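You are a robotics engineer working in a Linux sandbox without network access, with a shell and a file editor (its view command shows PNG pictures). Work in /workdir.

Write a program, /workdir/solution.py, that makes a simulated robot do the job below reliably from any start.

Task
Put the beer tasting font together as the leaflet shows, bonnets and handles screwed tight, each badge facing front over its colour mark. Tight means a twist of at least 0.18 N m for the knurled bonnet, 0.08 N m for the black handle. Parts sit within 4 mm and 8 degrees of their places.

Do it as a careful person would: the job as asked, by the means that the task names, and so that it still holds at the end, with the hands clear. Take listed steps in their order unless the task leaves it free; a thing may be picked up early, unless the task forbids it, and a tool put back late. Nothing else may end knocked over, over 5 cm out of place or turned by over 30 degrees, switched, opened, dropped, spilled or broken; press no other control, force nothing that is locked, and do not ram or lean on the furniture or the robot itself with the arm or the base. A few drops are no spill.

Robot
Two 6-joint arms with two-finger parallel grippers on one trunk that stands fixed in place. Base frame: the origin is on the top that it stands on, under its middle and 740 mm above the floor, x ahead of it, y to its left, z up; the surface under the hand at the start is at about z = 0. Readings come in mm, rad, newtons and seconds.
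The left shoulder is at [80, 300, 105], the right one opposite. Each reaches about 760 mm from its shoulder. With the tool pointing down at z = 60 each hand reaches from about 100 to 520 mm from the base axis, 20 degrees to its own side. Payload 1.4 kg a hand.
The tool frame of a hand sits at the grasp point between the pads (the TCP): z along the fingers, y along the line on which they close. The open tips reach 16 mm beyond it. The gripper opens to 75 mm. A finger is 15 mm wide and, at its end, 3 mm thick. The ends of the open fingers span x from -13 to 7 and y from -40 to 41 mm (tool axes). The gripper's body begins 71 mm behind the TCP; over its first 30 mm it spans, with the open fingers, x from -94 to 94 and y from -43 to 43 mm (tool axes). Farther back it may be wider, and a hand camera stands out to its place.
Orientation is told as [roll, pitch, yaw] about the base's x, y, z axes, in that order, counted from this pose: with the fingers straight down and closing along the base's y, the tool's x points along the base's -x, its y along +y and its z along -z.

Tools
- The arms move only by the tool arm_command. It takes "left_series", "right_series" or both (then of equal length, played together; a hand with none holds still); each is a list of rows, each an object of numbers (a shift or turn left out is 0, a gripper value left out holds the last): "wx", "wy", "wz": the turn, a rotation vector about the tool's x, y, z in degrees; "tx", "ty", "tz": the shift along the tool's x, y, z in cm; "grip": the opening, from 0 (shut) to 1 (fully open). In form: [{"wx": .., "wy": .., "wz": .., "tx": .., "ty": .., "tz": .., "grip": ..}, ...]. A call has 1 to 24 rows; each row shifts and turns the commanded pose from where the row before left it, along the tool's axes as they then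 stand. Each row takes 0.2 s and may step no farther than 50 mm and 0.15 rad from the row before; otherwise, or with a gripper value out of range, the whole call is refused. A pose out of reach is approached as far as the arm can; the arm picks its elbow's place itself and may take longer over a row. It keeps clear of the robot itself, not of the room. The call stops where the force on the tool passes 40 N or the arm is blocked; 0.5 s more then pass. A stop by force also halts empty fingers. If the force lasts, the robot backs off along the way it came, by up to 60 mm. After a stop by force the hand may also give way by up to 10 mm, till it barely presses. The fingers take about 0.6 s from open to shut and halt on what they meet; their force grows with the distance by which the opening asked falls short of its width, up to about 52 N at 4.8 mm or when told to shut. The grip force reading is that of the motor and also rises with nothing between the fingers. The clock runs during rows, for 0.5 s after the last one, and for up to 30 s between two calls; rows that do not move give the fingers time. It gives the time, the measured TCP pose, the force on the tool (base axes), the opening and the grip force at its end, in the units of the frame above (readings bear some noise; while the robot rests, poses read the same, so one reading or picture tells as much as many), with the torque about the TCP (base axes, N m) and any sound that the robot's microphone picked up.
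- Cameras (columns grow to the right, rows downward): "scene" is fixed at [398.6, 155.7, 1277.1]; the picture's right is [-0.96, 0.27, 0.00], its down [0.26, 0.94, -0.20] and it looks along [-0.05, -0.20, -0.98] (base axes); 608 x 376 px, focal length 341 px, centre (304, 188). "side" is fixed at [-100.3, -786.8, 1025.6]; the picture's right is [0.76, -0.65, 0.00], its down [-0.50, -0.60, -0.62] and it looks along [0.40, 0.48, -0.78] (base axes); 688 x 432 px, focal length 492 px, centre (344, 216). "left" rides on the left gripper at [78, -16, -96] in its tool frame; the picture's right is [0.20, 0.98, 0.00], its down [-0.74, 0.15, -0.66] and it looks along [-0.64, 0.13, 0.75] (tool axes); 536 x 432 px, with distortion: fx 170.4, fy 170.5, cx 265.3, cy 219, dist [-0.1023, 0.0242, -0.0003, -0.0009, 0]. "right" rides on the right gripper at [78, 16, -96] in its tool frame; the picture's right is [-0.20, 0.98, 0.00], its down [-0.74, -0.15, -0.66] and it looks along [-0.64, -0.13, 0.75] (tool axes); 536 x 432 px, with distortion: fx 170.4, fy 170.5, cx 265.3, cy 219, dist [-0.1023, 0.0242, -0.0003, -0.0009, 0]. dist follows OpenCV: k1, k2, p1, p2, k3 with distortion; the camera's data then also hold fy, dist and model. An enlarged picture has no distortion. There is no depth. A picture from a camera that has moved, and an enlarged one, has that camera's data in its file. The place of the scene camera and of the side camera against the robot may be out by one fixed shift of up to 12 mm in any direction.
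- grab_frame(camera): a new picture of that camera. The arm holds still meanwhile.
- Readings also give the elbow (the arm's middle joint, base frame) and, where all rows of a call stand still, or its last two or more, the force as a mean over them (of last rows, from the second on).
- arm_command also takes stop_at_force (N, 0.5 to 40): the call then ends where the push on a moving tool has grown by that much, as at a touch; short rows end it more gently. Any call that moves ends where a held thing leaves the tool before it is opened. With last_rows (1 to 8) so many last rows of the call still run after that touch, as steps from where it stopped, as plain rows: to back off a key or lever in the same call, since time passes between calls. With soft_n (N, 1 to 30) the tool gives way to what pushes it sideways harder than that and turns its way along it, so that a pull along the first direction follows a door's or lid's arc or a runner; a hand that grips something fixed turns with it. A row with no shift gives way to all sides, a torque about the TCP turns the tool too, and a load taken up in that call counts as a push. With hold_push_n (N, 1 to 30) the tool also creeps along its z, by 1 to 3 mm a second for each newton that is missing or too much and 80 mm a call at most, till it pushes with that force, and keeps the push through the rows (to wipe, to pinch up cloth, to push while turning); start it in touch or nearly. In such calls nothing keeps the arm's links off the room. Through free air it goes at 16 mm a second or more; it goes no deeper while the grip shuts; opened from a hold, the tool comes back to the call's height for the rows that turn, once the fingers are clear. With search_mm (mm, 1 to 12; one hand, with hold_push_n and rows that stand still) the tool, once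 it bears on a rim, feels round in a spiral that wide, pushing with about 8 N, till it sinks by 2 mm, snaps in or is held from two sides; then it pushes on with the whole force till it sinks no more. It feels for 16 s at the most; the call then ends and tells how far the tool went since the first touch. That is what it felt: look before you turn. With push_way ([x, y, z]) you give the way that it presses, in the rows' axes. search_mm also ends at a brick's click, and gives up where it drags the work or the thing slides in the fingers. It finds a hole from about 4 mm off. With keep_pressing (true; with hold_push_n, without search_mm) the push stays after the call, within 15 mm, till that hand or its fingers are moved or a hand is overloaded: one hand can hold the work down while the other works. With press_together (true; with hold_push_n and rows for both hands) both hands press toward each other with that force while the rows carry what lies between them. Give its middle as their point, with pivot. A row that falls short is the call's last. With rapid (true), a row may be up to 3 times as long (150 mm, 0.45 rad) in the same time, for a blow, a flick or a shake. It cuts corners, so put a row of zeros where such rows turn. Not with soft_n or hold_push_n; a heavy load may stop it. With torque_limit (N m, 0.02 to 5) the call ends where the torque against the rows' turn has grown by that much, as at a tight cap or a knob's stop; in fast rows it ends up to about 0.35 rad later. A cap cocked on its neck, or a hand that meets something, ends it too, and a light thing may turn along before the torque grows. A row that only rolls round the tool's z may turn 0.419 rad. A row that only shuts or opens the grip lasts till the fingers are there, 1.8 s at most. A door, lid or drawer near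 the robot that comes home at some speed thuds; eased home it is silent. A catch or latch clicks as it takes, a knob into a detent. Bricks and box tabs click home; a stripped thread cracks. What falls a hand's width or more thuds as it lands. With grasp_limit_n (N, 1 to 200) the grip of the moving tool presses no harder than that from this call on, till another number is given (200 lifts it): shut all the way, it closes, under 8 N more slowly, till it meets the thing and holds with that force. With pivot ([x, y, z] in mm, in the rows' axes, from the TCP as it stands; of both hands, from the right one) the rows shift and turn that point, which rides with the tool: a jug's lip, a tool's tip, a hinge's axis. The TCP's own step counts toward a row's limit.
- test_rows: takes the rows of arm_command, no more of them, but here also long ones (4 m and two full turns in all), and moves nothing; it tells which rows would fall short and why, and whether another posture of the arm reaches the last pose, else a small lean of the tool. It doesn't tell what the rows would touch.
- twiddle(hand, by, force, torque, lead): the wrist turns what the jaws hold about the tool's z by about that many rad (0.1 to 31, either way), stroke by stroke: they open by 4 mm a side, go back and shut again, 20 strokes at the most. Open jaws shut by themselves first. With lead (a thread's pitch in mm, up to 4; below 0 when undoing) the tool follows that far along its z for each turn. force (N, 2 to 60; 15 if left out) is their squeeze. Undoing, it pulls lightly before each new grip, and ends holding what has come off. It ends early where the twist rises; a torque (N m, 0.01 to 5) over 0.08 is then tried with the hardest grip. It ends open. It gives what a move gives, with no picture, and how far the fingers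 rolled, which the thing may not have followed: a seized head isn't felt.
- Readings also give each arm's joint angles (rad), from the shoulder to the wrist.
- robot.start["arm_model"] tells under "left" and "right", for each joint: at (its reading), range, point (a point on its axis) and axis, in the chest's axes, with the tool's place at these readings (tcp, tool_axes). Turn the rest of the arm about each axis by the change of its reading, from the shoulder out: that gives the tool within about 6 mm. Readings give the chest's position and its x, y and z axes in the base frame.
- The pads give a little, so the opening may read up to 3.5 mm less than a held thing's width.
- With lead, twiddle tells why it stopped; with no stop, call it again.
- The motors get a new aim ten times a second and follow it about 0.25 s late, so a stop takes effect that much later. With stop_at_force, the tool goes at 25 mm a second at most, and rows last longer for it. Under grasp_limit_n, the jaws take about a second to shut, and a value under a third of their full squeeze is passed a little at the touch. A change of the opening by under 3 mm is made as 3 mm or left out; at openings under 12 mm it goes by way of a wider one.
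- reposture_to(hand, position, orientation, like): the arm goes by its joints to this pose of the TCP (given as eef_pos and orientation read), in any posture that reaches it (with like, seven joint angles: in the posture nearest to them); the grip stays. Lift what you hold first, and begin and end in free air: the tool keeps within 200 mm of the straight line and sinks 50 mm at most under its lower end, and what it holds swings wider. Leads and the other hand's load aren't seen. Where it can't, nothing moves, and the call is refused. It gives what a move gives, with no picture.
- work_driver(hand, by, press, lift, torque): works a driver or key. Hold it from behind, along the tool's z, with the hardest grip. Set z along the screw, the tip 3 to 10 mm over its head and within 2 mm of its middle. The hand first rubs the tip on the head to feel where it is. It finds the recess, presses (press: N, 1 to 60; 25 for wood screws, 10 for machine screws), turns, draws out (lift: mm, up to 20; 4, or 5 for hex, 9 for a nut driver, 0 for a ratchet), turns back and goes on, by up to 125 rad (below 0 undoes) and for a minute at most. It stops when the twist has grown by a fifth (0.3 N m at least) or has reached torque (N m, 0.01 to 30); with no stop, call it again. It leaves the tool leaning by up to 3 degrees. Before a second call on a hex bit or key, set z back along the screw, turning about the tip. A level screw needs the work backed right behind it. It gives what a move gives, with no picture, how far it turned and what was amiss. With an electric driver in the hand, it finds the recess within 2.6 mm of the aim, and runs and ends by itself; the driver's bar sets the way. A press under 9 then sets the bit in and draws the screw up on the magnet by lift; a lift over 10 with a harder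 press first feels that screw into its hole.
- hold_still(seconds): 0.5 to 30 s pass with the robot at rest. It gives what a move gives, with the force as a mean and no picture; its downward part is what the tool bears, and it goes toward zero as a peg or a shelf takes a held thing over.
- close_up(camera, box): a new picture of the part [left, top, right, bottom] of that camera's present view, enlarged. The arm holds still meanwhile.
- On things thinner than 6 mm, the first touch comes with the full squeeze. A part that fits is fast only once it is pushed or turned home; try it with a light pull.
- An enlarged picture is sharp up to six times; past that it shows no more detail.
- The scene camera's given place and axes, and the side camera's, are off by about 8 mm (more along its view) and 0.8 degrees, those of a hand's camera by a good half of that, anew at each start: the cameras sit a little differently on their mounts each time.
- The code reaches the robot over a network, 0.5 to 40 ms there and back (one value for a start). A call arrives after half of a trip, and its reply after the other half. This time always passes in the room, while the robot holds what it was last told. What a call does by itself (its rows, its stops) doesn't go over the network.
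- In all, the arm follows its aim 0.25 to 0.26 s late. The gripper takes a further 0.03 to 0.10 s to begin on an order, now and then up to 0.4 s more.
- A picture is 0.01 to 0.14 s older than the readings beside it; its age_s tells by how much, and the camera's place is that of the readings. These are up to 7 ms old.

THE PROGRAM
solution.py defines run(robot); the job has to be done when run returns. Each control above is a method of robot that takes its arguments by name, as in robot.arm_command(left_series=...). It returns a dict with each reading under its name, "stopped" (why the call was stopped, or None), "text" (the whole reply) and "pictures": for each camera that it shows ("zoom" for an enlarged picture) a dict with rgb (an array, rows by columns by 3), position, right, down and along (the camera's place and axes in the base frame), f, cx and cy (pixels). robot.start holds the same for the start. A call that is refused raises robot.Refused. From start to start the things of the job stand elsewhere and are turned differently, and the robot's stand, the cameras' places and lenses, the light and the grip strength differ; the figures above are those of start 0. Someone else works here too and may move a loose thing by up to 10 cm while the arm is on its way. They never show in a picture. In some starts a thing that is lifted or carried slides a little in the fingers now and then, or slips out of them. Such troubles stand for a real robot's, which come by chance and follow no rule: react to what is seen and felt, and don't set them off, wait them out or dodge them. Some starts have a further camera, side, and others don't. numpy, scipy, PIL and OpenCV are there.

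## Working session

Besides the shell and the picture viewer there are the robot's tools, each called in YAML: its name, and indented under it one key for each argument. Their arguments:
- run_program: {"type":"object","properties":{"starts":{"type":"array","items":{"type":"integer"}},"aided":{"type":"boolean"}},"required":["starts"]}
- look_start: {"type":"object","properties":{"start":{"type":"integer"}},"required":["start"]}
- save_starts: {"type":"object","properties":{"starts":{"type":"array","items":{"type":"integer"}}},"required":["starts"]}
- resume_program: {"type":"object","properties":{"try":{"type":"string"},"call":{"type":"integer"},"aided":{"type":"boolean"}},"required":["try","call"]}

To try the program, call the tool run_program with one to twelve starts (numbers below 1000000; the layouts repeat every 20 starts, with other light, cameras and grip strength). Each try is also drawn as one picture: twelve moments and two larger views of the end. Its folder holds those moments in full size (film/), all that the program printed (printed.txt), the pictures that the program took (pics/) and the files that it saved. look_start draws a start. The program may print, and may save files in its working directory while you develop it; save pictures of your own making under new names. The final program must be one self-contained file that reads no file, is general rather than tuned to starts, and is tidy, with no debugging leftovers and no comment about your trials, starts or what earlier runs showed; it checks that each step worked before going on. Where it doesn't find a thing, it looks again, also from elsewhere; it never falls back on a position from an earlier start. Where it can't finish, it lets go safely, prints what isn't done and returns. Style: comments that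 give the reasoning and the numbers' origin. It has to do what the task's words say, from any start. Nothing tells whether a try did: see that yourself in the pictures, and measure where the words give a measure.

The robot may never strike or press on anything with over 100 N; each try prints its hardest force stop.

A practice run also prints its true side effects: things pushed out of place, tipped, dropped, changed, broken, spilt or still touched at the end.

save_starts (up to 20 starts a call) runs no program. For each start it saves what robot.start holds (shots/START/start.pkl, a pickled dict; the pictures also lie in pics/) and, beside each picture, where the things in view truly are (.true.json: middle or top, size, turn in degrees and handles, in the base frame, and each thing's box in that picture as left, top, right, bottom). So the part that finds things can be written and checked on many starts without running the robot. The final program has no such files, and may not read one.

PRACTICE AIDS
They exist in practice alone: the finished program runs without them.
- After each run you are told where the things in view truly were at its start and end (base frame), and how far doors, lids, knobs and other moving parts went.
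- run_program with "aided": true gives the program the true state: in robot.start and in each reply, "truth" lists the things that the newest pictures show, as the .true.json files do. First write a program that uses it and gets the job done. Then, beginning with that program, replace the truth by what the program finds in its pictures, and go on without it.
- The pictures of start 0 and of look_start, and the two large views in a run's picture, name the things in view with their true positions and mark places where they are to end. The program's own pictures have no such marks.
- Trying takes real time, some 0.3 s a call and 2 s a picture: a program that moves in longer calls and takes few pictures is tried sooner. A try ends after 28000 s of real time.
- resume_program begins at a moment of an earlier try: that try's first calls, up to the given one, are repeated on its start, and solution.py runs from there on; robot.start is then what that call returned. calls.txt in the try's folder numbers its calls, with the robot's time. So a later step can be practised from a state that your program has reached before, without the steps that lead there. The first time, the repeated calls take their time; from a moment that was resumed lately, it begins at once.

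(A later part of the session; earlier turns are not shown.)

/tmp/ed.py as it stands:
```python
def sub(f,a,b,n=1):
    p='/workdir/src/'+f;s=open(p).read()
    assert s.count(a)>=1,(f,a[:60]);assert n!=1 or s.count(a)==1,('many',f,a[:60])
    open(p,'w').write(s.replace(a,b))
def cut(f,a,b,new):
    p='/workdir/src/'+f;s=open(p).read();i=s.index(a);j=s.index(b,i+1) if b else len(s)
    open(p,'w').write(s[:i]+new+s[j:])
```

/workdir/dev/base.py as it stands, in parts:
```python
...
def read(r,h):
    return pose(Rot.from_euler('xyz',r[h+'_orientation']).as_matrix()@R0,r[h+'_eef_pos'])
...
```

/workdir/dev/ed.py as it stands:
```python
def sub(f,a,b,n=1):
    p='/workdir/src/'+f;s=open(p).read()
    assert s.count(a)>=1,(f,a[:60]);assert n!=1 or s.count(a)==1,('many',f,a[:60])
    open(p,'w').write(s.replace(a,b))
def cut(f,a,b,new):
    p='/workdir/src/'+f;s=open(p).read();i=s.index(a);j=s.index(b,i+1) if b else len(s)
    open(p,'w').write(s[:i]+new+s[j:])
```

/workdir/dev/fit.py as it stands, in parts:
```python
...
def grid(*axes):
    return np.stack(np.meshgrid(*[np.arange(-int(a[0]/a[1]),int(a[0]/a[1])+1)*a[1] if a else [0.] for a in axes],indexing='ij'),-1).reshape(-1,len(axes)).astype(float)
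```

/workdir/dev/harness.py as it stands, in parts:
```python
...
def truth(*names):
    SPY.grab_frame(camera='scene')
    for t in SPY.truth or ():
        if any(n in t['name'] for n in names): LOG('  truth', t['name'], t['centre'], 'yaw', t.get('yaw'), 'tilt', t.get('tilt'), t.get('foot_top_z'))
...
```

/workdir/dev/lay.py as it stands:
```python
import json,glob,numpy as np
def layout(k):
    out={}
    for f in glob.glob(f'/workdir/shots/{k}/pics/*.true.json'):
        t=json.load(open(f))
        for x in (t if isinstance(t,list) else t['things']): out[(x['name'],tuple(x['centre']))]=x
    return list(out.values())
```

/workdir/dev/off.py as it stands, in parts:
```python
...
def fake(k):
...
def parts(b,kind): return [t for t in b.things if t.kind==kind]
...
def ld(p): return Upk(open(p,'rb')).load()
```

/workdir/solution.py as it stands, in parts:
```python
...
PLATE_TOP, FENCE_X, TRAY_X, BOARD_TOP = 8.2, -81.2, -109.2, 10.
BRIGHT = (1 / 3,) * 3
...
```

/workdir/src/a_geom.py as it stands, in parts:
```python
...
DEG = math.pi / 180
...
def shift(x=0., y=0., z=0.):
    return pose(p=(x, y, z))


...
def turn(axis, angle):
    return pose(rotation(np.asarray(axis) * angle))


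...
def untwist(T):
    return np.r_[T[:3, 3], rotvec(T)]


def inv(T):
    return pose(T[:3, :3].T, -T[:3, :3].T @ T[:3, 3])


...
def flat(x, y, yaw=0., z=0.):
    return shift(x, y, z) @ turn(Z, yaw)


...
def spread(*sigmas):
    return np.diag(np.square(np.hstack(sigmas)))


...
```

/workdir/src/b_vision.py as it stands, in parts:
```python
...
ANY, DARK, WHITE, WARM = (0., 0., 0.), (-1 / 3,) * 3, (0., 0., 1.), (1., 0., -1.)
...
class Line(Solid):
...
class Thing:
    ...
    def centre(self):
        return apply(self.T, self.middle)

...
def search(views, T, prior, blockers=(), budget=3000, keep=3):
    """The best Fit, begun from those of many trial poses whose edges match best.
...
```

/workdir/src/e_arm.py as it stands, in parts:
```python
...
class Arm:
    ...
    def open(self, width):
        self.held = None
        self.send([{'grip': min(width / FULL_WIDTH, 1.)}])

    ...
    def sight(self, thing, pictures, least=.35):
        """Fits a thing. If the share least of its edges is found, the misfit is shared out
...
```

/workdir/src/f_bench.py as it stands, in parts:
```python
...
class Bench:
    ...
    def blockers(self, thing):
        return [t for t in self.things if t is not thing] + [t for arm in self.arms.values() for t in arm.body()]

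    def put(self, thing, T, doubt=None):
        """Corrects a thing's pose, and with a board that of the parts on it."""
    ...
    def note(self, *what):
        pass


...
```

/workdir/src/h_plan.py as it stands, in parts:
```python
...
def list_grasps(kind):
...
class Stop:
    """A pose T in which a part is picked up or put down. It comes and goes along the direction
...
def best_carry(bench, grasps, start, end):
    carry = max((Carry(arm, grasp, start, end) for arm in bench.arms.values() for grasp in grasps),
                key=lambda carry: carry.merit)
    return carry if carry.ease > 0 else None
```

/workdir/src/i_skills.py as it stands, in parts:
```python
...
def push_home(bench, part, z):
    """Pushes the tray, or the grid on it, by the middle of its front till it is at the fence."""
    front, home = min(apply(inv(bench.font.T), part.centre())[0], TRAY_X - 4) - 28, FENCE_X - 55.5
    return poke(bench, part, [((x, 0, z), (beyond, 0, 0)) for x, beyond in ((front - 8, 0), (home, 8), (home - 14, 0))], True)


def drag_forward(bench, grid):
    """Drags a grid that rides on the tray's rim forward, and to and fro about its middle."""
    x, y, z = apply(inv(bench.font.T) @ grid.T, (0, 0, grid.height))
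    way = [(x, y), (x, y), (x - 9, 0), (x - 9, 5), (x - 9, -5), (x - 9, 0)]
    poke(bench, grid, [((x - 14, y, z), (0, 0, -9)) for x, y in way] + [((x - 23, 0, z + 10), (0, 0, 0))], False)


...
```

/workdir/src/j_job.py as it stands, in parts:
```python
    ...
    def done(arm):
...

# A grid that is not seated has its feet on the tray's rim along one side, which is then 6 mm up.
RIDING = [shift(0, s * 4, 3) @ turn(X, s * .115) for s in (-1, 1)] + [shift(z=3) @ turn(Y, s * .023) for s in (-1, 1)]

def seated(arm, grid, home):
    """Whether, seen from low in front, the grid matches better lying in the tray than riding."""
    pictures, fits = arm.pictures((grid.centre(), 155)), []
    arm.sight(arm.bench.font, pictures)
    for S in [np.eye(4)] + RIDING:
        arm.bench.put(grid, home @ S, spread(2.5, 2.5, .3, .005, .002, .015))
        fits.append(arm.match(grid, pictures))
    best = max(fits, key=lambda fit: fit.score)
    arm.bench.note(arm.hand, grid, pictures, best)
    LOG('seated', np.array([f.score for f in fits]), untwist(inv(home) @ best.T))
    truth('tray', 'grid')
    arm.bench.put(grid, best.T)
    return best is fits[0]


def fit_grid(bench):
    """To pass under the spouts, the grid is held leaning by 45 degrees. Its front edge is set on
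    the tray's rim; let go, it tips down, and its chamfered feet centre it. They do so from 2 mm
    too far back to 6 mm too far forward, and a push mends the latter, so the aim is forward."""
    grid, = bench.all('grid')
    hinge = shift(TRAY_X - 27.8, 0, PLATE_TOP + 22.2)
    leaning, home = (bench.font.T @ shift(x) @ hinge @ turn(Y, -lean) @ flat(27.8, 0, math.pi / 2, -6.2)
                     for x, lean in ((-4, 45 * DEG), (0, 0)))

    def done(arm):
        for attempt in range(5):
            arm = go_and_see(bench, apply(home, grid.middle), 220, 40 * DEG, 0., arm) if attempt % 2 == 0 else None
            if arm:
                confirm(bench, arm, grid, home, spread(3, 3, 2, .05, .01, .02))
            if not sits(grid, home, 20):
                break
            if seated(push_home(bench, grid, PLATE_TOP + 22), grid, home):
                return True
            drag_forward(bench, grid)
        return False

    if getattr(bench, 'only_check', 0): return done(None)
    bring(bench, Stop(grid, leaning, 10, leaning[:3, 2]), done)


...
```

```bash
cd /workdir && cat > dev/p4.py <<'EOF'
exec(open('dev/off.py').read())
class Stop_(Exception): pass
def LOG(*a): print(a[1][0],round(a[2],2),(np.array(a[3])/[DEG,DEG,1]).round().astype(int),end=' | ');raise Stop_
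for k in map(int,sys.argv[1:]):
    b=fake(k);print(k,end=' ')
    t,g=parts(b,'tray')[0],parts(b,'grid')[0]
    lean=b.font.T@shift(TRAY_X-31.3,0,30.4)@turn(Y,-45*DEG)@flat(27.8,0,math.pi/2,-6.2)
    for p,goal in ((t,Stop(t,b.font.T@flat(-141.5,0,math.pi/2,PLATE_TOP),10)),(g,Stop(g,lean,10,lean[:3,2]))):
        c=best_carry(b,list_grasps(p.kind),Stop(p,p.T,16),goal);print(c and round(c.ease,2),end=' ')
        p.T=b.font.T@flat(TRAY_X,0,math.pi/2,PLATE_TOP)
        if p is t:
            try: push_home(b,t,17)
            except Stop_: pass
    g.T=shift(3,0,19)@t.T@turn(Y,-.023)
    for f,p in ((drag_forward,(g,)),(push_home,(g,30))):
        try: f(b,*p)
        except Stop_: pass
    print()
EOF
./par dev/p4.py
```

```text
0 0.2 r 0.66 [ 0 47  0] | 0.91 l 1.27 [ 0 50 47] | l 1.0 [ 0 47  0] | 
1 0.2 l 0.66 [-15  47   0] | 0.93 l 1.27 [ 0 50 47] | r 1.0 [ 0 47  0] | 
2 0.17 r 0.65 [-15  47   0] | 0.67 r 1.27 [ 0 50 47] | r 0.97 [-15  47   0] | 
3 0.2 r 0.59 [ 0 47  0] | 0.93 l 1.27 [ 0 50 47] | r 1.0 [ 0 47  0] | 
4 0.2 r 0.66 [ 0 47  0] | 0.94 l 1.27 [ 0 50 47] | r 1.0 [ 0 47  0] | 
5 0.2 l 0.69 [ 0 47  0] | 0.94 l 1.27 [ 0 50 47] | l 1.0 [ 0 47  0] | 
6 0.24 r 0.57 [15 47  0] | 0.92 r 1.22 [15 53 47] | r 0.97 [15 47  0] | 
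7 0.24 r 0.62 [15 47  0] | 0.93 r 0.95 [30 56 47] | r 0.97 [15 47  0] | 
8 0.24 r 0.65 [ 0 47  0] | 0.94 l 1.27 [ 0 50 47] | l 1.0 [ 0 47  0] | 
9 0.2 r 0.69 [ 0 47  0] | 0.94 r 1.27 [ 0 50 47] | r 1.0 [ 0 47  0] | 
10 0.24 r 0.63 [15 47  0] | 0.94 l 1.27 [ 0 50 47] | r 0.97 [15 47  0] | 
11 0.24 r 0.58 [15 47  0] | 0.72 r 1.21 [15 53 47] | r 0.97 [15 47  0] | 
12 0.2 r 0.63 [ 0 47  0] | 0.93 l 1.27 [ 0 50 47] | l 1.0 [ 0 47  0] | 
13 0.24 l 0.68 [ 0 47  0] | 0.94 l 1.27 [ 0 50 47] | l 1.0 [ 0 47  0] | 
14 0.2 l 0.71 [ 0 47  0] | 0.93 l 1.27 [ 0 50 47] | l 1.0 [ 0 47  0] | 
15 0.23 r 0.65 [ 0 47  0] | 0.94 l 1.27 [ 0 50 47] | l 1.0 [ 0 47  0] | 
16 0.24 l 0.64 [ 0 47  0] | 0.94 l 1.27 [ 0 50 47] | l 1.0 [ 0 47  0] | 
17 0.08 l 0.65 [-15  47   0] | 0.93 l 1.27 [ 0 50 47] | r 1.0 [ 0 47  0] | 
18 0.24 r 0.53 [15 47  0] | 0.69 r 0.9 [30 56 47] | r 0.95 [30 50  0] | 
19 0.2 l 0.67 [-15  47   0] | 0.92 l 1.27 [ 0 50 47] | r 1.0 [ 0 47  0] | 
```

```bash
cd /workdir && grep "grid" runs/030_start2/log.txt | grep fit | cut -c1-110; ./vf 030_start2 1.5 9z 13z
```

```text
[237] fit 2 right grid 0.66 293 x [ 1.24 -2.28  1.02] [ 1.12 -0.57 -1.12] sd [1.15 1.02 0.7 ]
[238] fit 4 scene grid 0.83 180 x [-0.75  1.76  0.39] [ 0.15 -0.31  0.45] sd [1.1  0.58 1.38]
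[239] fit 6 side grid 0.72 130 x [ 0.18 -0.15  0.11] [-0.    0.01  0.03] sd [1.1  0.79 1.36]
[251] fit 9 right grid 0.53 290 x [ 0.51 -1.22 -0.02] [ 0.03 -0.01  0.21] sd [0.87 0.9  0.24]
[277] fit 13 right grid 0.58 329 x [ 1.68  2.27 -0.31] [ 0.04 -0.03  0.16] sd [0.77 0.84 0.24]
```

View /tmp/a.png

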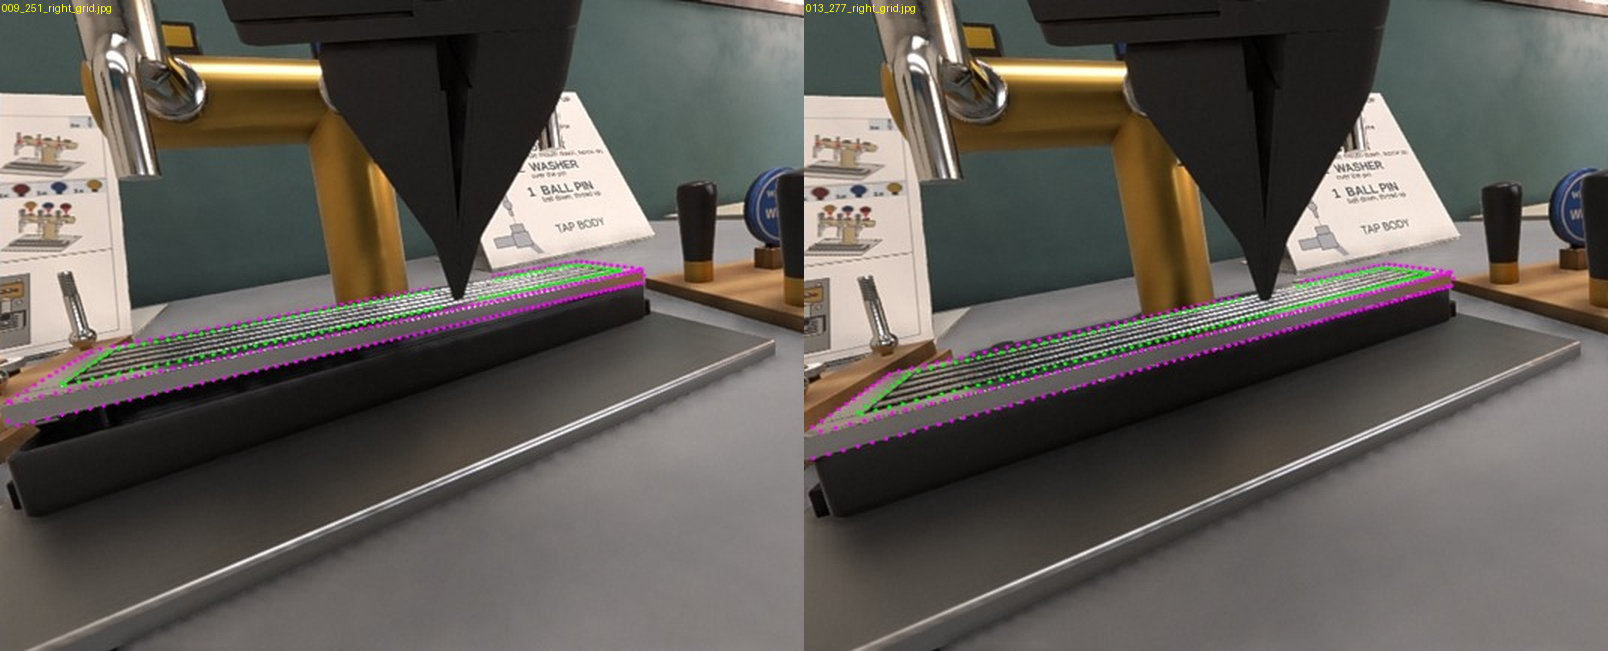

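```bash
cd /workdir && cat > /tmp/t.py <<'EOF'
exec(open('dev/off.py').read())
for n in (9,13):
    d=ld(f'runs/030_start2/fits/{n:03d}.pkl');font=[t for t in d['blockers'] if t.name=='font'][0];g=d['thing']
    home=font.T@flat(TRAY_X,0,math.pi/2,24.2)
    lip=Line((-134,27.8,6.2),(134,27.8,6.2),(0,.1,-1),BRIGHT,4.);back=Line((-134,-27.8,13.8),(134,-27.8,13.8),(0,-.1,1),ANY,2.)
    for sol in (g.solids,g.solids+[lip],[lip,back],[lip]):
        print(n,np.array([search([(q,sol) for q in d['pictures']],home@S,spread(2.5,2.5,.3,.005,.002,.015),d['blockers']).score for S in [np.eye(4)]+RIDING]),
          np.array([search([(q,sol) for q in d['pictures']],home@S,spread(2.5,1.5,.3,.004,.001,.008),d['blockers']).score for S in [np.eye(4)]+RIDING]))
EOF
python /tmp/t.py
```

```text
9 [0.48 0.4  0.42 0.55 0.37] [0.44 0.39 0.41 0.53 0.37]
9 [0.47 0.64 0.43 0.71 0.34] [0.47 0.42 0.36 0.7  0.29]
9 [0.51 0.74 0.39 0.82 0.36] [0.51 0.44 0.39 0.81 0.31]
9 [0.46 0.89 0.3  0.88 0.27] [0.46 0.45 0.31 0.89 0.21]
13 [0.57 0.4  0.43 0.36 0.37] [0.56 0.31 0.41 0.34 0.34]
13 [0.73 0.65 0.63 0.36 0.37] [0.74 0.64 0.62 0.34 0.35]
13 [0.79 0.73 0.73 0.31 0.34] [0.8  0.71 0.72 0.27 0.29]
13 [0.91 0.92 0.82 0.35 0.36] [0.91 0.91 0.81 0.28 0.31]
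```

```bash
cd /workdir && cat > /tmp/e.py <<'EOF'
exec(open('/workdir/dev/ed.py').read())
cut('j_job.py','# A grid that is not seated','def fit_grid','''def seated(arm, grid, home):
    """Whether, seen from low in front, the grid matches better lying in the tray than riding
    6 mm up with its feet on the rim, at the back or at either end. Its bright front edge over
    the black tray and its back edge tell most."""
    bench, pictures = arm.bench, arm.pictures((grid.centre(), 155))
    arm.sight(bench.font, pictures)
    lines = [Line((-134, 27.8, 6.2), (134, 27.8, 6.2), -Z, BRIGHT, 4.), Line((-134, -27.8, 13.8), (134, -27.8, 13.8), Z, ANY, 3.)]
    riding = [shift(0, -4, 3) @ turn(X, -.115)] + [shift(z=3) @ turn(Y, s * .023) for s in (-1, 1)]
    fits = [search([(p, grid.solids + lines) for p in pictures], home @ S, spread(2.5, 1.5, .4, .004, .001, .008), bench.blockers(grid))
            for S in [np.eye(4)] + riding]
    best = max(fits, key=lambda fit: fit.score)
    bench.note(arm.hand, grid, pictures, best)
    LOG('seated', np.array([f.score for f in fits]), untwist(inv(home) @ best.T))
    truth('tray', 'grid')
    bench.put(grid, best.T)
    return best is fits[0]


''')
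sub('j_job.py',"    if getattr(bench, 'only_check', 0): return done(None)\n","")
sub('i_skills.py','''    way = [(x, y), (x, y), (x - 9, 0),''','''    way = [(x, y), (x - 9, 0),''')
s=open('/workdir/lg').read()
s=s.replace("l.startswith(('over','down','turn','checkpoint'))","l.startswith(('over','down','turn','checkpoint','touch','rub','poke','stroke','confirm'))")
s=s.replace("        if l[0]=='c': out+=f' ck{n}'","        if l[:2]=='ch': out+=f' ck{n}'\n        if l[0]=='r': out+=' r'+l.split()[1]\n        if l[:2]=='co': out+=' c'+str(max(abs(round(float(v),1)) for v in l.split('[')[1].split()[:3]))")
s=s.replace("if l[0]=='t': out+=","if l[:2]=='tu' and 'False' in l: out+=")
open('/workdir/lg','w').write(s)
EOF
python /tmp/e.py; ./mk
```

```text
(no output)
```

run_program:
  starts: [1,2,3,4]
  aided: true

```text
start 1: the program ran to its end; ended at 1699 s after 1240 calls; force stops 0; side effects: none; picture: runs/032_start1/film.png
truly, at the start (base frame, mm): ball pin middle [278.0, 51.0, 43.0], turned -81.0 degrees; nylon washer middle [270.0, 96.0, 21.0], turned -81.0 degrees; yellow beer badge middle [331.0, -422.0, 48.0], turned -100.0 degrees; ball pin middle [352.0, 64.0, 43.0], turned -81.0 degrees; nylon washer middle [344.0, 108.0, 21.0], turned -81.0 degrees; blue beer badge middle [405.0, -435.0, 48.0], turned -100.0 degrees; ball pin middle [426.0, 76.0, 43.0], turned -81.0 degrees; nylon washer middle [418.0, 120.0, 21.0], turned -81.0 degrees; red beer badge middle [257.0, -409.0, 48.0], turned -100.0 degrees; narrow drip tray middle [319.0, 300.0, 11.0], turned 175.0 degrees; drip grid middle [340.0, -567.0, 7.0], turned 17.0 degrees; knurled bonnet middle [263.0, 139.0, 18.0], turned -81.0 degrees; black handle middle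 [270.0, -337.0, 48.0], turned -100.0 degrees; knurled bonnet middle [337.0, 170.0, 18.0], turned 17.0 degrees; black handle middle [344.0, -350.0, 48.0], turned -100.0 degrees; knurled bonnet middle [411.0, 164.0, 18.0], turned -81.0 degrees
truly, at the end (base frame, mm): ball pin middle [355.0, -150.0, 205.0], turned -90.0 degrees; yellow beer badge middle [330.0, -422.0, 48.0], turned -100.0 degrees; ball pin middle [355.0, -55.0, 205.0], turned -86.0 degrees; blue beer badge middle [404.0, -435.0, 48.0], turned -100.0 degrees; ball pin middle [355.0, -245.0, 205.0], turned -105.0 degrees; red beer badge middle [256.0, -409.0, 48.0], turned -100.0 degrees; narrow drip tray middle [336.0, -151.0, 19.0], turned 90.0 degrees; drip grid middle [337.0, -151.0, 31.0], turned 90.0 degrees; knurled bonnet middle [355.0, -55.0, 199.0], turned -118.0 degrees; black handle middle [355.0, -55.0, 262.0], turned -68.0 degrees; knurled bonnet middle [355.0, -150.0, 199.0], turned -25.0 degrees; black handle middle [355.0, -150.0, 262.0], turned -56.0 degrees; knurled bonnet middle [355.0, -245.0, 199.0], turned -102.0 degrees; black handle middle [401.0, -366.0, 22.0], turned 83.0 degrees; handle board middle [335.0, -394.0, 13.0], turned -100.0 degrees
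Stopped, as no arm can bring the handle to its place. Not done: the handles, the badges

start 2: the program ran to its end; ended at 409 s after 330 calls; force stops 0; side effects: none; picture: runs/032_start2/film.png
truly, at the start (base frame, mm): ball pin middle [336.0, -47.0, 43.0], turned -95.0 degrees; nylon washer middle [339.0, -2.0, 21.0], turned -95.0 degrees; yellow beer badge middle [250.0, -528.0, 48.0], turned -103.0 degrees; ball pin middle [410.0, -54.0, 43.0], turned -95.0 degrees; nylon washer middle [414.0, -9.0, 21.0], turned -95.0 degrees; blue beer badge middle [323.0, -545.0, 48.0], turned -103.0 degrees; ball pin middle [485.0, -60.0, 43.0], turned -95.0 degrees; nylon washer middle [489.0, -15.0, 21.0], turned -95.0 degrees; red beer badge middle [176.0, -512.0, 48.0], turned -103.0 degrees; narrow drip tray middle [336.0, 164.0, 11.0], turned 10.0 degrees; drip grid middle [314.0, -663.0, 7.0], turned 5.0 degrees; knurled bonnet middle [343.0, 42.0, 18.0], turned -95.0 degrees; black handle middle [192.0, -441.0, 48.0], turned -103.0 degrees; knurled bonnet middle [434.0, 40.0, 18.0], turned -158.0 degrees; black handle middle [265.0, -457.0, 48.0], turned -103.0 degrees; knurled bonnet middle [493.0, 29.0, 18.0], turned -95.0 degrees
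truly, at the end (base frame, mm): ball pin middle [336.0, -47.0, 43.0], turned -95.0 degrees; nylon washer middle [339.0, -2.0, 21.0], turned -95.0 degrees; yellow beer badge middle [250.0, -528.0, 48.0], turned -103.0 degrees; ball pin middle [410.0, -54.0, 43.0], turned -95.0 degrees; nylon washer middle [414.0, -9.0, 21.0], turned -95.0 degrees; blue beer badge middle [323.0, -545.0, 48.0], turned -103.0 degrees; ball pin middle [485.0, -60.0, 43.0], turned -95.0 degrees; nylon washer middle [489.0, -15.0, 21.0], turned -95.0 degrees; red beer badge middle [176.0, -512.0, 48.0], turned -103.0 degrees; narrow drip tray middle [333.0, -251.0, 19.0], turned -89.0 degrees; drip grid middle [330.0, -247.0, 34.0], turned 92.0 degrees; knurled bonnet middle [343.0, 42.0, 18.0], turned -95.0 degrees; black handle middle [192.0, -441.0, 48.0], turned -103.0 degrees; knurled bonnet middle [434.0, 40.0, 18.0], turned -158.0 degrees; black handle middle [265.0, -457.0, 48.0], turned -103.0 degrees; knurled bonnet middle [493.0, 29.0, 18.0], turned -95.0 degrees
Stopped, as no arm can bring the grid to its place. Not done: the grid, the pins, the washers, the bonnets, the handles, the badges

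start 3: the program ran to its end; ended at 1256 s after 990 calls; force stops 0; side effects: none; picture: runs/032_start3/film.png
truly, at the start (base frame, mm): ball pin middle [303.0, 84.0, 43.0], turned -91.0 degrees; nylon washer middle [303.0, 129.0, 21.0], turned -91.0 degrees; yellow beer badge middle [355.0, -421.0, 48.0], turned -96.0 degrees; ball pin middle [378.0, 83.0, 43.0], turned -91.0 degrees; nylon washer middle [378.0, 128.0, 21.0], turned -91.0 degrees; blue beer badge middle [429.0, -429.0, 48.0], turned -96.0 degrees; ball pin middle [453.0, 82.0, 43.0], turned -91.0 degrees; nylon washer middle [453.0, 127.0, 21.0], turned -91.0 degrees; red beer badge middle [280.0, -413.0, 48.0], turned -96.0 degrees; narrow drip tray middle [304.0, 276.0, 11.0], turned 5.0 degrees; drip grid middle [329.0, -616.0, 7.0], turned -144.0 degrees; knurled bonnet middle [304.0, 173.0, 18.0], turned -91.0 degrees; black handle middle [289.0, -340.0, 48.0], turned -96.0 degrees; knurled bonnet middle [379.0, 172.0, 18.0], turned -91.0 degrees; black handle middle [363.0, -348.0, 48.0], turned -96.0 degrees; knurled bonnet middle [454.0, 171.0, 18.0], turned -91.0 degrees
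truly, at the end (base frame, mm): ball pin middle [355.0, -55.0, 205.0], turned -105.0 degrees; nylon washer middle [355.0, -150.0, 200.0], turned -121.0 degrees; yellow beer badge middle [355.0, -421.0, 48.0], turned -96.0 degrees; ball pin middle [355.0, -150.0, 205.0], turned -119.0 degrees; blue beer badge middle [429.0, -429.0, 48.0], turned -96.0 degrees; ball pin middle [355.0, -245.0, 205.0], turned -90.0 degrees; nylon washer middle [355.0, -245.0, 200.0], turned -95.0 degrees; red beer badge middle [280.0, -413.0, 48.0], turned -96.0 degrees; narrow drip tray middle [336.0, -150.0, 19.0], turned -90.0 degrees; drip grid middle [339.0, -161.0, 31.0], turned -89.0 degrees; knurled bonnet middle [355.0, -55.0, 199.0], turned -118.0 degrees; black handle middle [289.0, -340.0, 48.0], turned -96.0 degrees; knurled bonnet middle [355.0, -150.0, 199.0], turned -147.0 degrees; black handle middle [363.0, -348.0, 48.0], turned -96.0 degrees; knurled bonnet middle [355.0, -245.0, 199.0], turned -151.0 degrees; black handle middle [438.0, -357.0, 48.0], turned -96.0 degrees
Stopped, as the handle is not in its place: the handle is not where it was. Not done: the handles, the badges

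start 4: the program ran to its end; ended at 245 s after 228 calls; force stops 0; side effects: none; picture: runs/032_start4/film.png
truly, at the start (base frame, mm): ball pin middle [342.0, 102.0, 43.0], turned -98.0 degrees; nylon washer middle [348.0, 146.0, 21.0], turned -98.0 degrees; yellow beer badge middle [328.0, -421.0, 48.0], turned -89.0 degrees; ball pin middle [416.0, 92.0, 43.0], turned -98.0 degrees; nylon washer middle [422.0, 136.0, 21.0], turned -98.0 degrees; blue beer badge middle [403.0, -420.0, 48.0], turned -89.0 degrees; ball pin middle [491.0, 82.0, 43.0], turned -98.0 degrees; nylon washer middle [497.0, 126.0, 21.0], turned -98.0 degrees; red beer badge middle [253.0, -422.0, 48.0], turned -89.0 degrees; narrow drip tray middle [264.0, 306.0, 11.0], turned 180.0 degrees; drip grid middle [401.0, -526.0, 7.0], turned 172.0 degrees; knurled bonnet middle [354.0, 190.0, 18.0], turned -98.0 degrees; black handle middle [265.0, -314.0, 12.0], turned 82.0 degrees; knurled bonnet middle [428.0, 180.0, 18.0], turned -98.0 degrees; black handle middle [315.0, -336.0, 21.0], turned -92.0 degrees; knurled bonnet middle [503.0, 170.0, 18.0], turned -98.0 degrees
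truly, at the end (base frame, mm): ball pin middle [342.0, 102.0, 43.0], turned -98.0 degrees; nylon washer middle [348.0, 146.0, 21.0], turned -98.0 degrees; yellow beer badge middle [328.0, -421.0, 48.0], turned -89.0 degrees; ball pin middle [416.0, 92.0, 43.0], turned -98.0 degrees; nylon washer middle [422.0, 136.0, 21.0], turned -98.0 degrees; blue beer badge middle [403.0, -420.0, 48.0], turned -89.0 degrees; ball pin middle [491.0, 82.0, 43.0], turned -98.0 degrees; nylon washer middle [497.0, 126.0, 21.0], turned -98.0 degrees; red beer badge middle [253.0, -422.0, 48.0], turned -89.0 degrees; narrow drip tray middle [265.0, 309.0, 11.0], turned -178.0 degrees; drip grid middle [401.0, -526.0, 7.0], turned 172.0 degrees; knurled bonnet middle [354.0, 190.0, 18.0], turned -98.0 degrees; black handle middle [265.0, -314.0, 12.0], turned 82.0 degrees; knurled bonnet middle [428.0, 180.0, 18.0], turned -98.0 degrees; black handle middle [315.0, -336.0, 21.0], turned -92.0 degrees; knurled bonnet middle [503.0, 170.0, 18.0], turned -98.0 degrees
Stopped, as the left arm is stopped on its way. Not done: the tray, the grid, the pins, the washers, the bonnets, the handles, the badges
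The hands are not parked, as the left arm is stopped on its way.
```

```bash
cd /workdir; for s in 4 2; do echo "== $s"; ./lg 032_start$s -q | cut -c1-330 | head -60; done
```

```text
== 4
 #1fon.54/254^13 #2fon.75/354^8 #3lea.52/91^17 #4lea.43/75^21 #6boa.65/245^6 #8gri.74/265^4 #9fon.60/361^24 #11fon.76/424^23 #13boa.84/211^5 #23boa.85/168^5 #24han.04/2 #25han.05/5 #26han.01/0
[70] missing ['handle', 'handle', 'handle'] #31han.09/14
[77] found handle [250.95 -319.59 11.71] [-0.99 0.15 0.03] #35han.07/10 #37han.46/58 #38han.34/39
[86] found handle [301.41 -342.02 20.83] [0.32 0.94 -0.09] #41han.01/2
[93] found handle [400.17 -322.97 11.54] [-1. 0.01 0.07]
[93] ('yellow', 'blue', 'red') font [434.11 -159.67] ck93
[93] carry tray left [170. 280. 21.] 0.14 [5.6 -26.7 24.5 0. 3.1 0. ] #50tra.45/28 #52tra.32/33 #53tra.25/32 #54tra.46/55^2 #56tra.40/22 #58tra.22/23 r11.3 r10.8 r11.1
[139] TROUBLE the tray does not go in #59tra.22/28 #60tra.50/63^4 #64tra.25/29 #65tra.26/35 #68tra.42/24 #70tra.22/25 r8.8 r9.0 r9.0
[165] TROUBLE the tray does not go in #71tra.25/31 #76tra.27/30 #77tra.25/34 #82tra.25/27 r8.1 r7.7 r8.8
[192] TROUBLE the tray does not go in #83boa.38/111 #84tra.31/51 #86fon.00/0 #87tra.41/19 #90boa.26/71 #92fon.00/0
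[218] TROUBLE the tray does not go in #97tra.45/93
[223] REFUSED row 7 steps farther than a row can; nothing moved
[224] REFUSED row 7 steps farther than a row can; nothing moved
[225] REFUSED row 7 steps farther than a row can; nothing moved
[225]  steps[0][1](bench)
[225]  bring(bench, Stop(tray, outside, 10), done)
[225]  hunt(bench, part)
[225]  bench.clear_for()
[225]  other.travel(park_pose(other.hand))
[225] <run_path>.Failed: the left arm is stopped on its way ck225
[226] REFUSED row 7 steps farther than a row can; nothing moved
[227] REFUSED row 7 steps farther than a row can; nothing moved
[228] REFUSED row 7 steps farther than a row can; nothing moved ck228
== 2
 #1fon.76/303^6 #2fon.85/445^17 #3lea.58/94^49 #4lea.53/76^31 #8gri.82/315^4 #9fon.61/360^26 #10fon.45/260 #11fon.76/435^39 #21bon.10/13 #23boa.88/240^4
[66] missing ['bonnet'] #30boa.79/327^5 #31bon.17/27 #33bon.45/73 #34bon.27/45
[77] found bonnet [401.87 35.81 17.45] [0.01 -0.01 1. ]
[77] ('yellow', 'blue', 'red') font [408.42 -253.04] ck77
[77] carry tray right final 0.18 [1.1 -26.7 25.4 0. 2.8 0. ] r13.2 r11.7
[133]  truth narrow drip tray [300.0, -251.0, 19.0] yaw -91.0 tilt 0 [8.0, 30.0]
[133]  truth drip grid [314.0, -663.0, 7.0] yaw 5.0 tilt 0 [0.0, 14.0] c3.4
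[148]  truth narrow drip tray [336.0, -251.0, 19.0] yaw -90.0 tilt 0 [8.0, 30.0]
[148]  truth drip grid [314.0, -663.0, 7.0] yaw 5.0 tilt 0 [0.0, 14.0] c0.9 ck148
[148] carry grid right final 0.72 [22.6 0. 23. 0. 3.1 0. ]
[196]  truth narrow drip tray [335.0, -251.0, 19.0] yaw -90.0 tilt 0 [8.0, 30.0]
[196]  truth drip grid [338.0, -248.0, 34.0] yaw 89.0 tilt 1 [24.0, 44.0] c1.5
[207] seated [0.37 0.29 0.66 0.28] [-0.62 -0.55 3.3 -0. -0.02 -0. ]
[208]  truth narrow drip tray [336.0, -251.0, 19.0] yaw -90.0 tilt 0 [8.0, 30.0]
[208]  truth drip grid [338.0, -248.0, 34.0] yaw 89.0 tilt 1 [24.0, 44.0]
[231] seated [0.35 0.28 0.67 0.27] [1.16 0.08 3.19 -0. -0.02 -0. ]
[232]  truth narrow drip tray [334.0, -251.0, 19.0] yaw -90.0 tilt 0 [8.0, 30.0]
[232]  truth drip grid [337.0, -246.0, 34.0] yaw 90.0 tilt 1 [24.0, 44.0] #98gri.47/96
[250]  truth narrow drip tray [332.0, -251.0, 19.0] yaw -89.0 tilt 0 [8.0, 30.0]
[250]  truth drip grid [330.0, -246.0, 34.0] yaw 92.0 tilt 1 [24.0, 44.0] c2.4
[260] seated [0.4 0.32 0.67 0.29] [1.68 0.54 3.18 -0. -0.02 0. ]
[261]  truth narrow drip tray [334.0, -251.0, 19.0] yaw -89.0 tilt 0 [8.0, 30.0]
[261]  truth drip grid [336.0, -246.0, 34.0] yaw 90.0 tilt 1 [24.0, 44.0]
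[284] seated [0.34 0.27 0.69 0.28] [1.69 -0.29 3.38 -0. -0.02 -0.01]
[285]  truth narrow drip tray [333.0, -251.0, 19.0] yaw -89.0 tilt 0 [8.0, 30.0]
[285]  truth drip grid [338.0, -245.0, 34.0] yaw 89.0 tilt 1 [24.0, 44.0]
[303]  truth narrow drip tray [333.0, -251.0, 19.0] yaw -89.0 tilt 0 [8.0, 30.0]
[303]  truth drip grid [330.0, -248.0, 34.0] yaw 92.0 tilt 1 [24.0, 44.0] c2.7
[314] seated [0.36 0.28 0.66 0.27] [0.42 0.21 3.16 -0. -0.02 -0. ]
[315]  truth narrow drip tray [335.0, -251.0, 19.0] yaw -90.0 tilt 0 [8.0, 30.0]
[315]  truth drip grid [337.0, -247.0, 34.0] yaw 90.0 tilt 1 [24.0, 44.0]
[328]  steps[0][1](bench)
[328]  bring(bench, Stop(grid, leaning, 10, leaning[:3, 2]), done)
[328]  carry = next_carry(bench, goal)
[328] <run_path>.Failed: no arm can bring the grid to its place ck328 ck330
```

```bash
cd /workdir && for s in 1 3; do echo "== $s"; ./lg 032_start$s -q | cut -c1-300 | sed 's/final //; s/truth narrow drip/T/; s/truth drip/T/' | awk '!/^\[[0-9]+\] (carry handle|TROUBLE the handle is not)/ || n++<7' | head -70; done
```

```text
== 1
 #1fon.84/387^5 #2fon.82/408^20 #3lea.48/108^36 #4lea.53/83^45 #7tra.91/155^4 #8gri.88/336^5 #9fon.72/402^12 #11fon.78/480^35 #13boa.80/267^5 #21bon.10/13 #23boa.76/143^5 #26han.05/5
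[70] missing ['bonnet', 'handle', 'handle'] #31bon.15/24
[79] found bonnet [319.9 179.44 17.08] [0.01 -0. 1. ]
[84] found handle [247.91 -324.23 47.86] [-0. 0.01 1. ] #37han.06/10 #39han.30/34
[92] found handle [379.85 -355.23 22.19] [0.33 -0.94 0.05]
[92] ('yellow', 'blue', 'red') font [425.74 -139.67] ck92
[92] carry tray left 0.2 [1.1 -26.7 25.4 0. 2.8 0. ] #42tra.13/30
[99] TROUBLE the tray is not where it was #43tra.00/0 #44tra.92/166^4
[111] found tray [340.6 391.45 11. ] [0. 0. 1.]
[111] carry tray left 0.2 [1.1 -26.7 25.4 0. 2.8 0. ] #55fon.44/149
[162]  T tray [304.0, -151.0, 19.0] yaw 91.0 tilt 0 [8.0, 30.0]
[162]  T grid [340.0, -567.0, 7.0] yaw 17.0 tilt 0 [0.0, 14.0] c1.4
[177]  T tray [336.0, -151.0, 19.0] yaw 90.0 tilt 0 [8.0, 30.0]
[177]  T grid [340.0, -567.0, 7.0] yaw 17.0 tilt 0 [0.0, 14.0] c1.1 ck177
[177] carry grid right 0.93 [27. 0. 22.5 0. 3.1 0. ]
[226]  T tray [335.0, -151.0, 19.0] yaw 90.0 tilt 0 [8.0, 30.0]
[226]  T grid [334.0, -151.0, 31.0] yaw 90.0 tilt 0 [24.0, 38.0] c1.2
[238] seated [0.73 0.64 0.39 0.37] [-0.73 -0.97 -0.07 -0. 0. 0. ]
[239]  T tray [336.0, -151.0, 19.0] yaw 90.0 tilt 0 [8.0, 30.0]
[239]  T grid [337.0, -151.0, 31.0] yaw 90.0 tilt 0 [24.0, 38.0] ck239
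[239] carry pin right 0.99 [-1.9 0. 57.1 0. 2.5 0. ] c0.3 ck273
[273] carry pin left 1.0 [-7.6 0. 54.9 0. 2.2 0. ] #123fon.27/171 c1.2 ck318
[318] carry pin right 0.99 [-1.9 0. 57.1 0. 2.5 0. ] #130pin.49/105 c0.1 ck357 ck357
[357] carry washer right 0.99 [-2.9 0. 15.6 0. 2.5 0. ] c0.3 ck394
[394] carry washer right 0.99 [-2.9 0. 15.6 0. 2.5 0. ] c0.3 ck436
[436] carry washer right 0.86 [-2.9 0. 15.6 0. 2.5 0. ] c0.3 ck472 ck472
[472] carry bonnet right 0.99 [-2. 0. 20. 0. 2.5 0. ] #181boa.38/154 #182bon.40/118 c0.3
[573] stopped stopped in row 8 (left hand): the torque grew by the amount asked; the commanded pose is now the measured one t53!
[577] stopped stopped in row 3 (left hand): the torque grew by the amount asked; the commanded pose is now the measured one t15!
[580] screwed 2 1114 ck580
[580] carry bonnet right 0.97 [0.1 0. 20.4 0. 2.6 0. ] #200boa.43/75 #201bon.36/95 c0.5
[684] stopped stopped in row 8 (right hand): the torque grew by the amount asked; the commanded pose is now the measured one t52!
[689] stopped stopped in row 2 (right hand): the torque grew by the amount asked; the commanded pose is now the measured one t3!
[692] screwed 2 1102 ck692
[692] carry bonnet right 0.96 [-2. 0. 20. 0. 2.5 0. ] #219boa.38/84 #220bon.28/57
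[704] TROUBLE the bonnet is not where it was
[713] found bonnet [394.43 173.82 17.18] [0. -0. 1.]
[713] carry bonnet right 0.96 [-2. 0. 20. 0. 2.5 0. ] #228boa.44/95 #235fon.48/221 c0.8
[817] stopped stopped in row 8 (right hand): the torque grew by the amount asked; the commanded pose is now the measured one t54!
[821] stopped stopped in row 2 (right hand): the torque grew by the amount asked; the commanded pose is now the measured one t2!
[824] screwed 2 1108 ck824 ck824
[824] carry handle left 0.99 [-3.4 0. 64.1 0. 2.1 0. ] #243boa.49/65 #249han.23/26 #250han.26/29 #252han.21/19 #253han.22/20 #254fon.49/186 #255han.17/20 #256han.22/24 r9.8 r9.6 r9.8 r9.8 r9.7 r9.4 r9.7 r9.6 r9.6 r9.7 r9.6 r9.7
[884] TROUBLE the handle does not go in #258han.15/15 #259han.19/18 #260fon.49/192 #261han.17/20 #262han.22/24^2 r10.5 r10.0 r10.1 r10.1 r10.0 r9.8 r10.3 r9.9 r9.7 r9.8 r10.1 r10.1
[915] TROUBLE the handle does not go in #264han.20/19 #265han.20/19 #266fon.50/192 #267han.17/20 #268han.20/22^3 r9.9 r9.8 r10.2 r9.8 r9.8 r9.9 r9.9 r10.1 r9.8 r9.7 r10.0 r9.9
[946] TROUBLE the handle does not go in #270han.27/27 #271han.31/31^3 #273han.24/28 #274han.26/29 r10.7 r10.3 r10.7 r7.2 r6.4
[974] TROUBLE the handle does not go in #276han.53/81^6
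[979] found handle [249.71 -325.23 46.26] [-0.01 -0.01 1. ]
[979] carry handle left 0.99 [-3.4 0. 64.1 0. 2.1 0. ] #279boa.48/187 #283han.25/28 #284han.26/29 #286han.21/21 #287han.22/21 #289han.18/19 #290han.21/23 r10.2 r9.8 r10.0 r9.9 r9.6 r9.9 r10.3 r10.1 r9.5 r9.9 r10.0 r9.9
[1036] TROUBLE the handle does not go in #292han.22/21 #293han.21/20 #295han.15/17 #296han.20/22^3 r8.2 r8.1 r8.3 r8.0 r7.7 r7.6 r3.0 c0.2 #302han.50/95 #304han.35/119
[1130] stopped stopped in row 4 (left hand): the torque grew by the amount asked; the commanded pose is now the measured one t27!
[1136] stopped stopped in row 3 (left hand): the torque grew by the amount asked; the commanded pose is now the measured one t4!
[1139] screwed 2 1084 ck1139
[1139] carry handle right 1.0 [0.6 0. 66.3 0. 2.4 0. ] c0.4
[1232] stopped stopped in row 5 (right hand): the torque grew by the amount asked; the commanded pose is now the measured one t31!
[1236] stopped stopped in row 2 (right hand): the torque grew by the amount asked; the commanded pose is now the measured one t2!
[1239] screwed 2 1084 ck1239
[1239]  steps[0][1](bench)
[1239]  bring(bench, goal, done)
[1239]  carry = next_carry(bench, goal)
[1239] <run_path>.Failed: no arm can bring the handle to its place ck1239 ck1240
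== 3
 #1fon.71/342^10 #2fon.78/401^25 #3lea.48/87^47 #4lea.58/78^86 #6boa.67/142^7 #8gri.67/152^4 #9fon.66/395^35 #11fon.68/429^20 #23boa.84/175^5
[70] missing []
[70] ('yellow', 'blue', 'red') font [422.6 -142.56] ck70
[70] carry tray left 0.2 [1.1 -26.7 25.4 0. 2.8 0. ] #41tra.45/69 #43tra.43/46 r3.8 r2.1 r4.9
[124]  T tray [305.0, -150.0, 19.0] yaw -89.0 tilt 0 [8.0, 30.0]
[124]  T grid [329.0, -616.0, 7.0] yaw -144.0 tilt 0 [0.0, 14.0] c2.2
[139]  T tray [336.0, -150.0, 19.0] yaw -90.0 tilt 0 [8.0, 30.0]
[139]  T grid [329.0, -616.0, 7.0] yaw -144.0 tilt 0 [0.0, 14.0] c1.0 ck139
[139] carry grid right 0.93 [27. 0. 22.5 0. 3.1 0. ] #66gri.16/6 #69fon.42/178 #72gri.27/9
[188]  T tray [335.0, -150.0, 19.0] yaw -90.0 tilt 0 [8.0, 30.0]
[188]  T grid [337.0, -159.0, 34.0] yaw -89.0 tilt 1 [24.0, 44.0] c2.1
[199] seated [0.63 0.28 0.32 0.67] [0.19 -0.92 3.41 -0. 0.02 0.02]
[200]  T tray [335.0, -150.0, 19.0] yaw -90.0 tilt 0 [8.0, 30.0]
[200]  T grid [339.0, -160.0, 34.0] yaw -89.0 tilt 1 [24.0, 44.0]
[222] seated [0.5 0.59 0.36 0.45] [-0.74 -5.1 3.42 -0.11 0. 0.02]
[223]  T tray [335.0, -150.0, 19.0] yaw -90.0 tilt 0 [8.0, 30.0]
[223]  T grid [340.0, -162.0, 31.0] yaw -88.0 tilt 0 [24.0, 38.0]
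[240]  T tray [335.0, -150.0, 19.0] yaw -90.0 tilt 0 [8.0, 30.0]
[240]  T grid [336.0, -161.0, 31.0] yaw -89.0 tilt 0 [24.0, 38.0] c0.3
[251] seated [0.7 0.6 0.36 0.47] [0.55 -1.85 0.7 0. 0. 0.01]
[252]  T tray [336.0, -150.0, 19.0] yaw -90.0 tilt 0 [8.0, 30.0]
[252]  T grid [339.0, -161.0, 31.0] yaw -89.0 tilt 0 [24.0, 38.0] ck252
[252] carry pin right 0.99 [-1.9 0. 57.1 0. 2.5 0. ] #102boa.43/301 #103pin.46/89 c0.2 ck287
[287] carry pin left 0.99 [-7.6 0. 54.9 0. 2.2 0. ] #112pin.48/50 #114pin.44/72 r10.4 r9.9 r9.5 r6.5 r6.0 c1.6 ck333
[333] carry pin right 0.96 [-1.9 0. 57.1 0. 2.5 0. ] r11.4 r11.3 c0.2 ck376 ck376
[376] carry washer left 0.99 [-2.9 0. 15.6 0. 2.5 0. ] c0.5 ck414
[414] carry washer right 0.99 [-2.9 0. 15.6 0. 2.5 0. ] #155was.40/75 c0.1 ck455
[455] carry washer right 0.77 [-2.9 0. 15.6 0. 2.5 0. ] #166was.32/47
[461] TROUBLE the washer is not where it was
[470] found washer [429.21 134.23 20.46] [-0. 0. 1.]
[470] carry washer right 0.76 [-2.9 0. 15.6 0. 2.5 0. ] #173was.26/37
[479] TROUBLE the washer is not where it was #174boa.29/81
[485] found washer [427.64 134.41 19.88] [0.01 0. 1. ]
[485] carry washer right 0.79 [-2.9 0. 15.6 0. 2.5 0. ] c0.5 ck526 ck526
[526] carry bonnet left 0.99 [-2. 0. 20. 0. 2.5 0. ] c0.3
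[622] stopped stopped in row 11 (left hand): the torque grew by the amount asked; the commanded pose is now the measured one t71!
[628] stopped stopped in row 3 (left hand): the torque grew by the amount asked; the commanded pose is now the measured one t14!
[631] screwed 2 1127 ck631
[631] carry bonnet right 0.97 [-2. 0. 20. 0. 2.5 0. ] c0.1 #223fon.49/224 #225fon.47/169
[734] stopped stopped in row 6 (right hand): the torque grew by the amount asked; the commanded pose is now the measured one t42!
[738] stopped stopped in row 2 (right hand): the torque grew by the amount asked; the commanded pose is now the measured one t3!
[741] screwed 2 1095 ck741
[741] carry bonnet right 0.32 [-2. 0. 20. 0. 2.5 0. ] #229boa.39/118 #231boa.43/132 #236fon.48/250 c0.3
[844] stopped stopped in row 7 (right hand): the torque grew by the amount asked; the commanded pose is now the measured one t44!
[850] stopped stopped in row 3 (right hand): the torque grew by the amount asked; the commanded pose is now the measured one t14!
[853] screwed 2 1110 ck853 ck853
[853] carry handle right 0.99 [0.6 0. 66.3 0. 2.4 0. ] #251han.40/14
[863] TROUBLE the handle is not where it was #253boa.25/59
[869] found handle [341.44 -338.73 48.17] [-0.01 0. 1. ]
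[869] carry handle right 0.99 [0.6 0. 66.3 0. 2.4 0. ] #260han.47/18
[879] TROUBLE the handle is not where it was
[882] found handle [340.22 -339.83 48.53] [-0.01 0. 1. ]
[882] carry handle right 0.99 [0.6 0. 66.3 0. 2.4 0. ] #268han.34/16
[892] TROUBLE the handle is not where it was
[895] found handle [340.24 -340.06 48.73] [-0.01 0. 1. ]
[895] carry handle right 0.99 [0.6 0. 66.3 0. 2.4 0. ] #274han.49/66 #276han.29/9
[908] found handle [340.31 -340.23 48.77] [-0.01 0. 1. ]
[921] found handle [340.38 -340.28 48.77] [-0.01 0. 1. ]
[934] found handle [340.48 -340.32 48.66] [-0.01 0. 1. ]
[948] found handle [340.39 -340.47 48.83] [-0.01 -0. 1. ]
[954] found handle [340.45 -340.33 48.79] [-0.01 0. 1. ]
[960] found handle [340.49 -340.37 48.7 ] [-0.01 0. 1. ]
[966] found handle [340.46 -340.18 48.62] [-0.01 0. 1. ]
[979] found handle [340.39 -340.21 48.65] [-0.01 0. 1. ]
[989]  steps[0][1](bench)
[989]  bring(bench, goal, done)
[989] <run_path>.Failed: the handle is not in its place: the handle is not where it was ck989 ck990
```

```bash
cd /workdir && ./vf 032_start3 0.75 251 166z 66z 260z 173z 274z && cp /tmp/a.png /tmp/b.png && ./vf 032_start1 0.75 249 252z 220 182z 201z 304z && python -c "
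from PIL import Image
a,b=Image.open('/tmp/b.png'),Image.open('/tmp/a.png');W=Image.new('RGB',(max(a.width,b.width),a.height+b.height));W.paste(a,(0,0));W.paste(b,(0,a.height));W.save('/tmp/a.png')"
```

```text
(no output)
```

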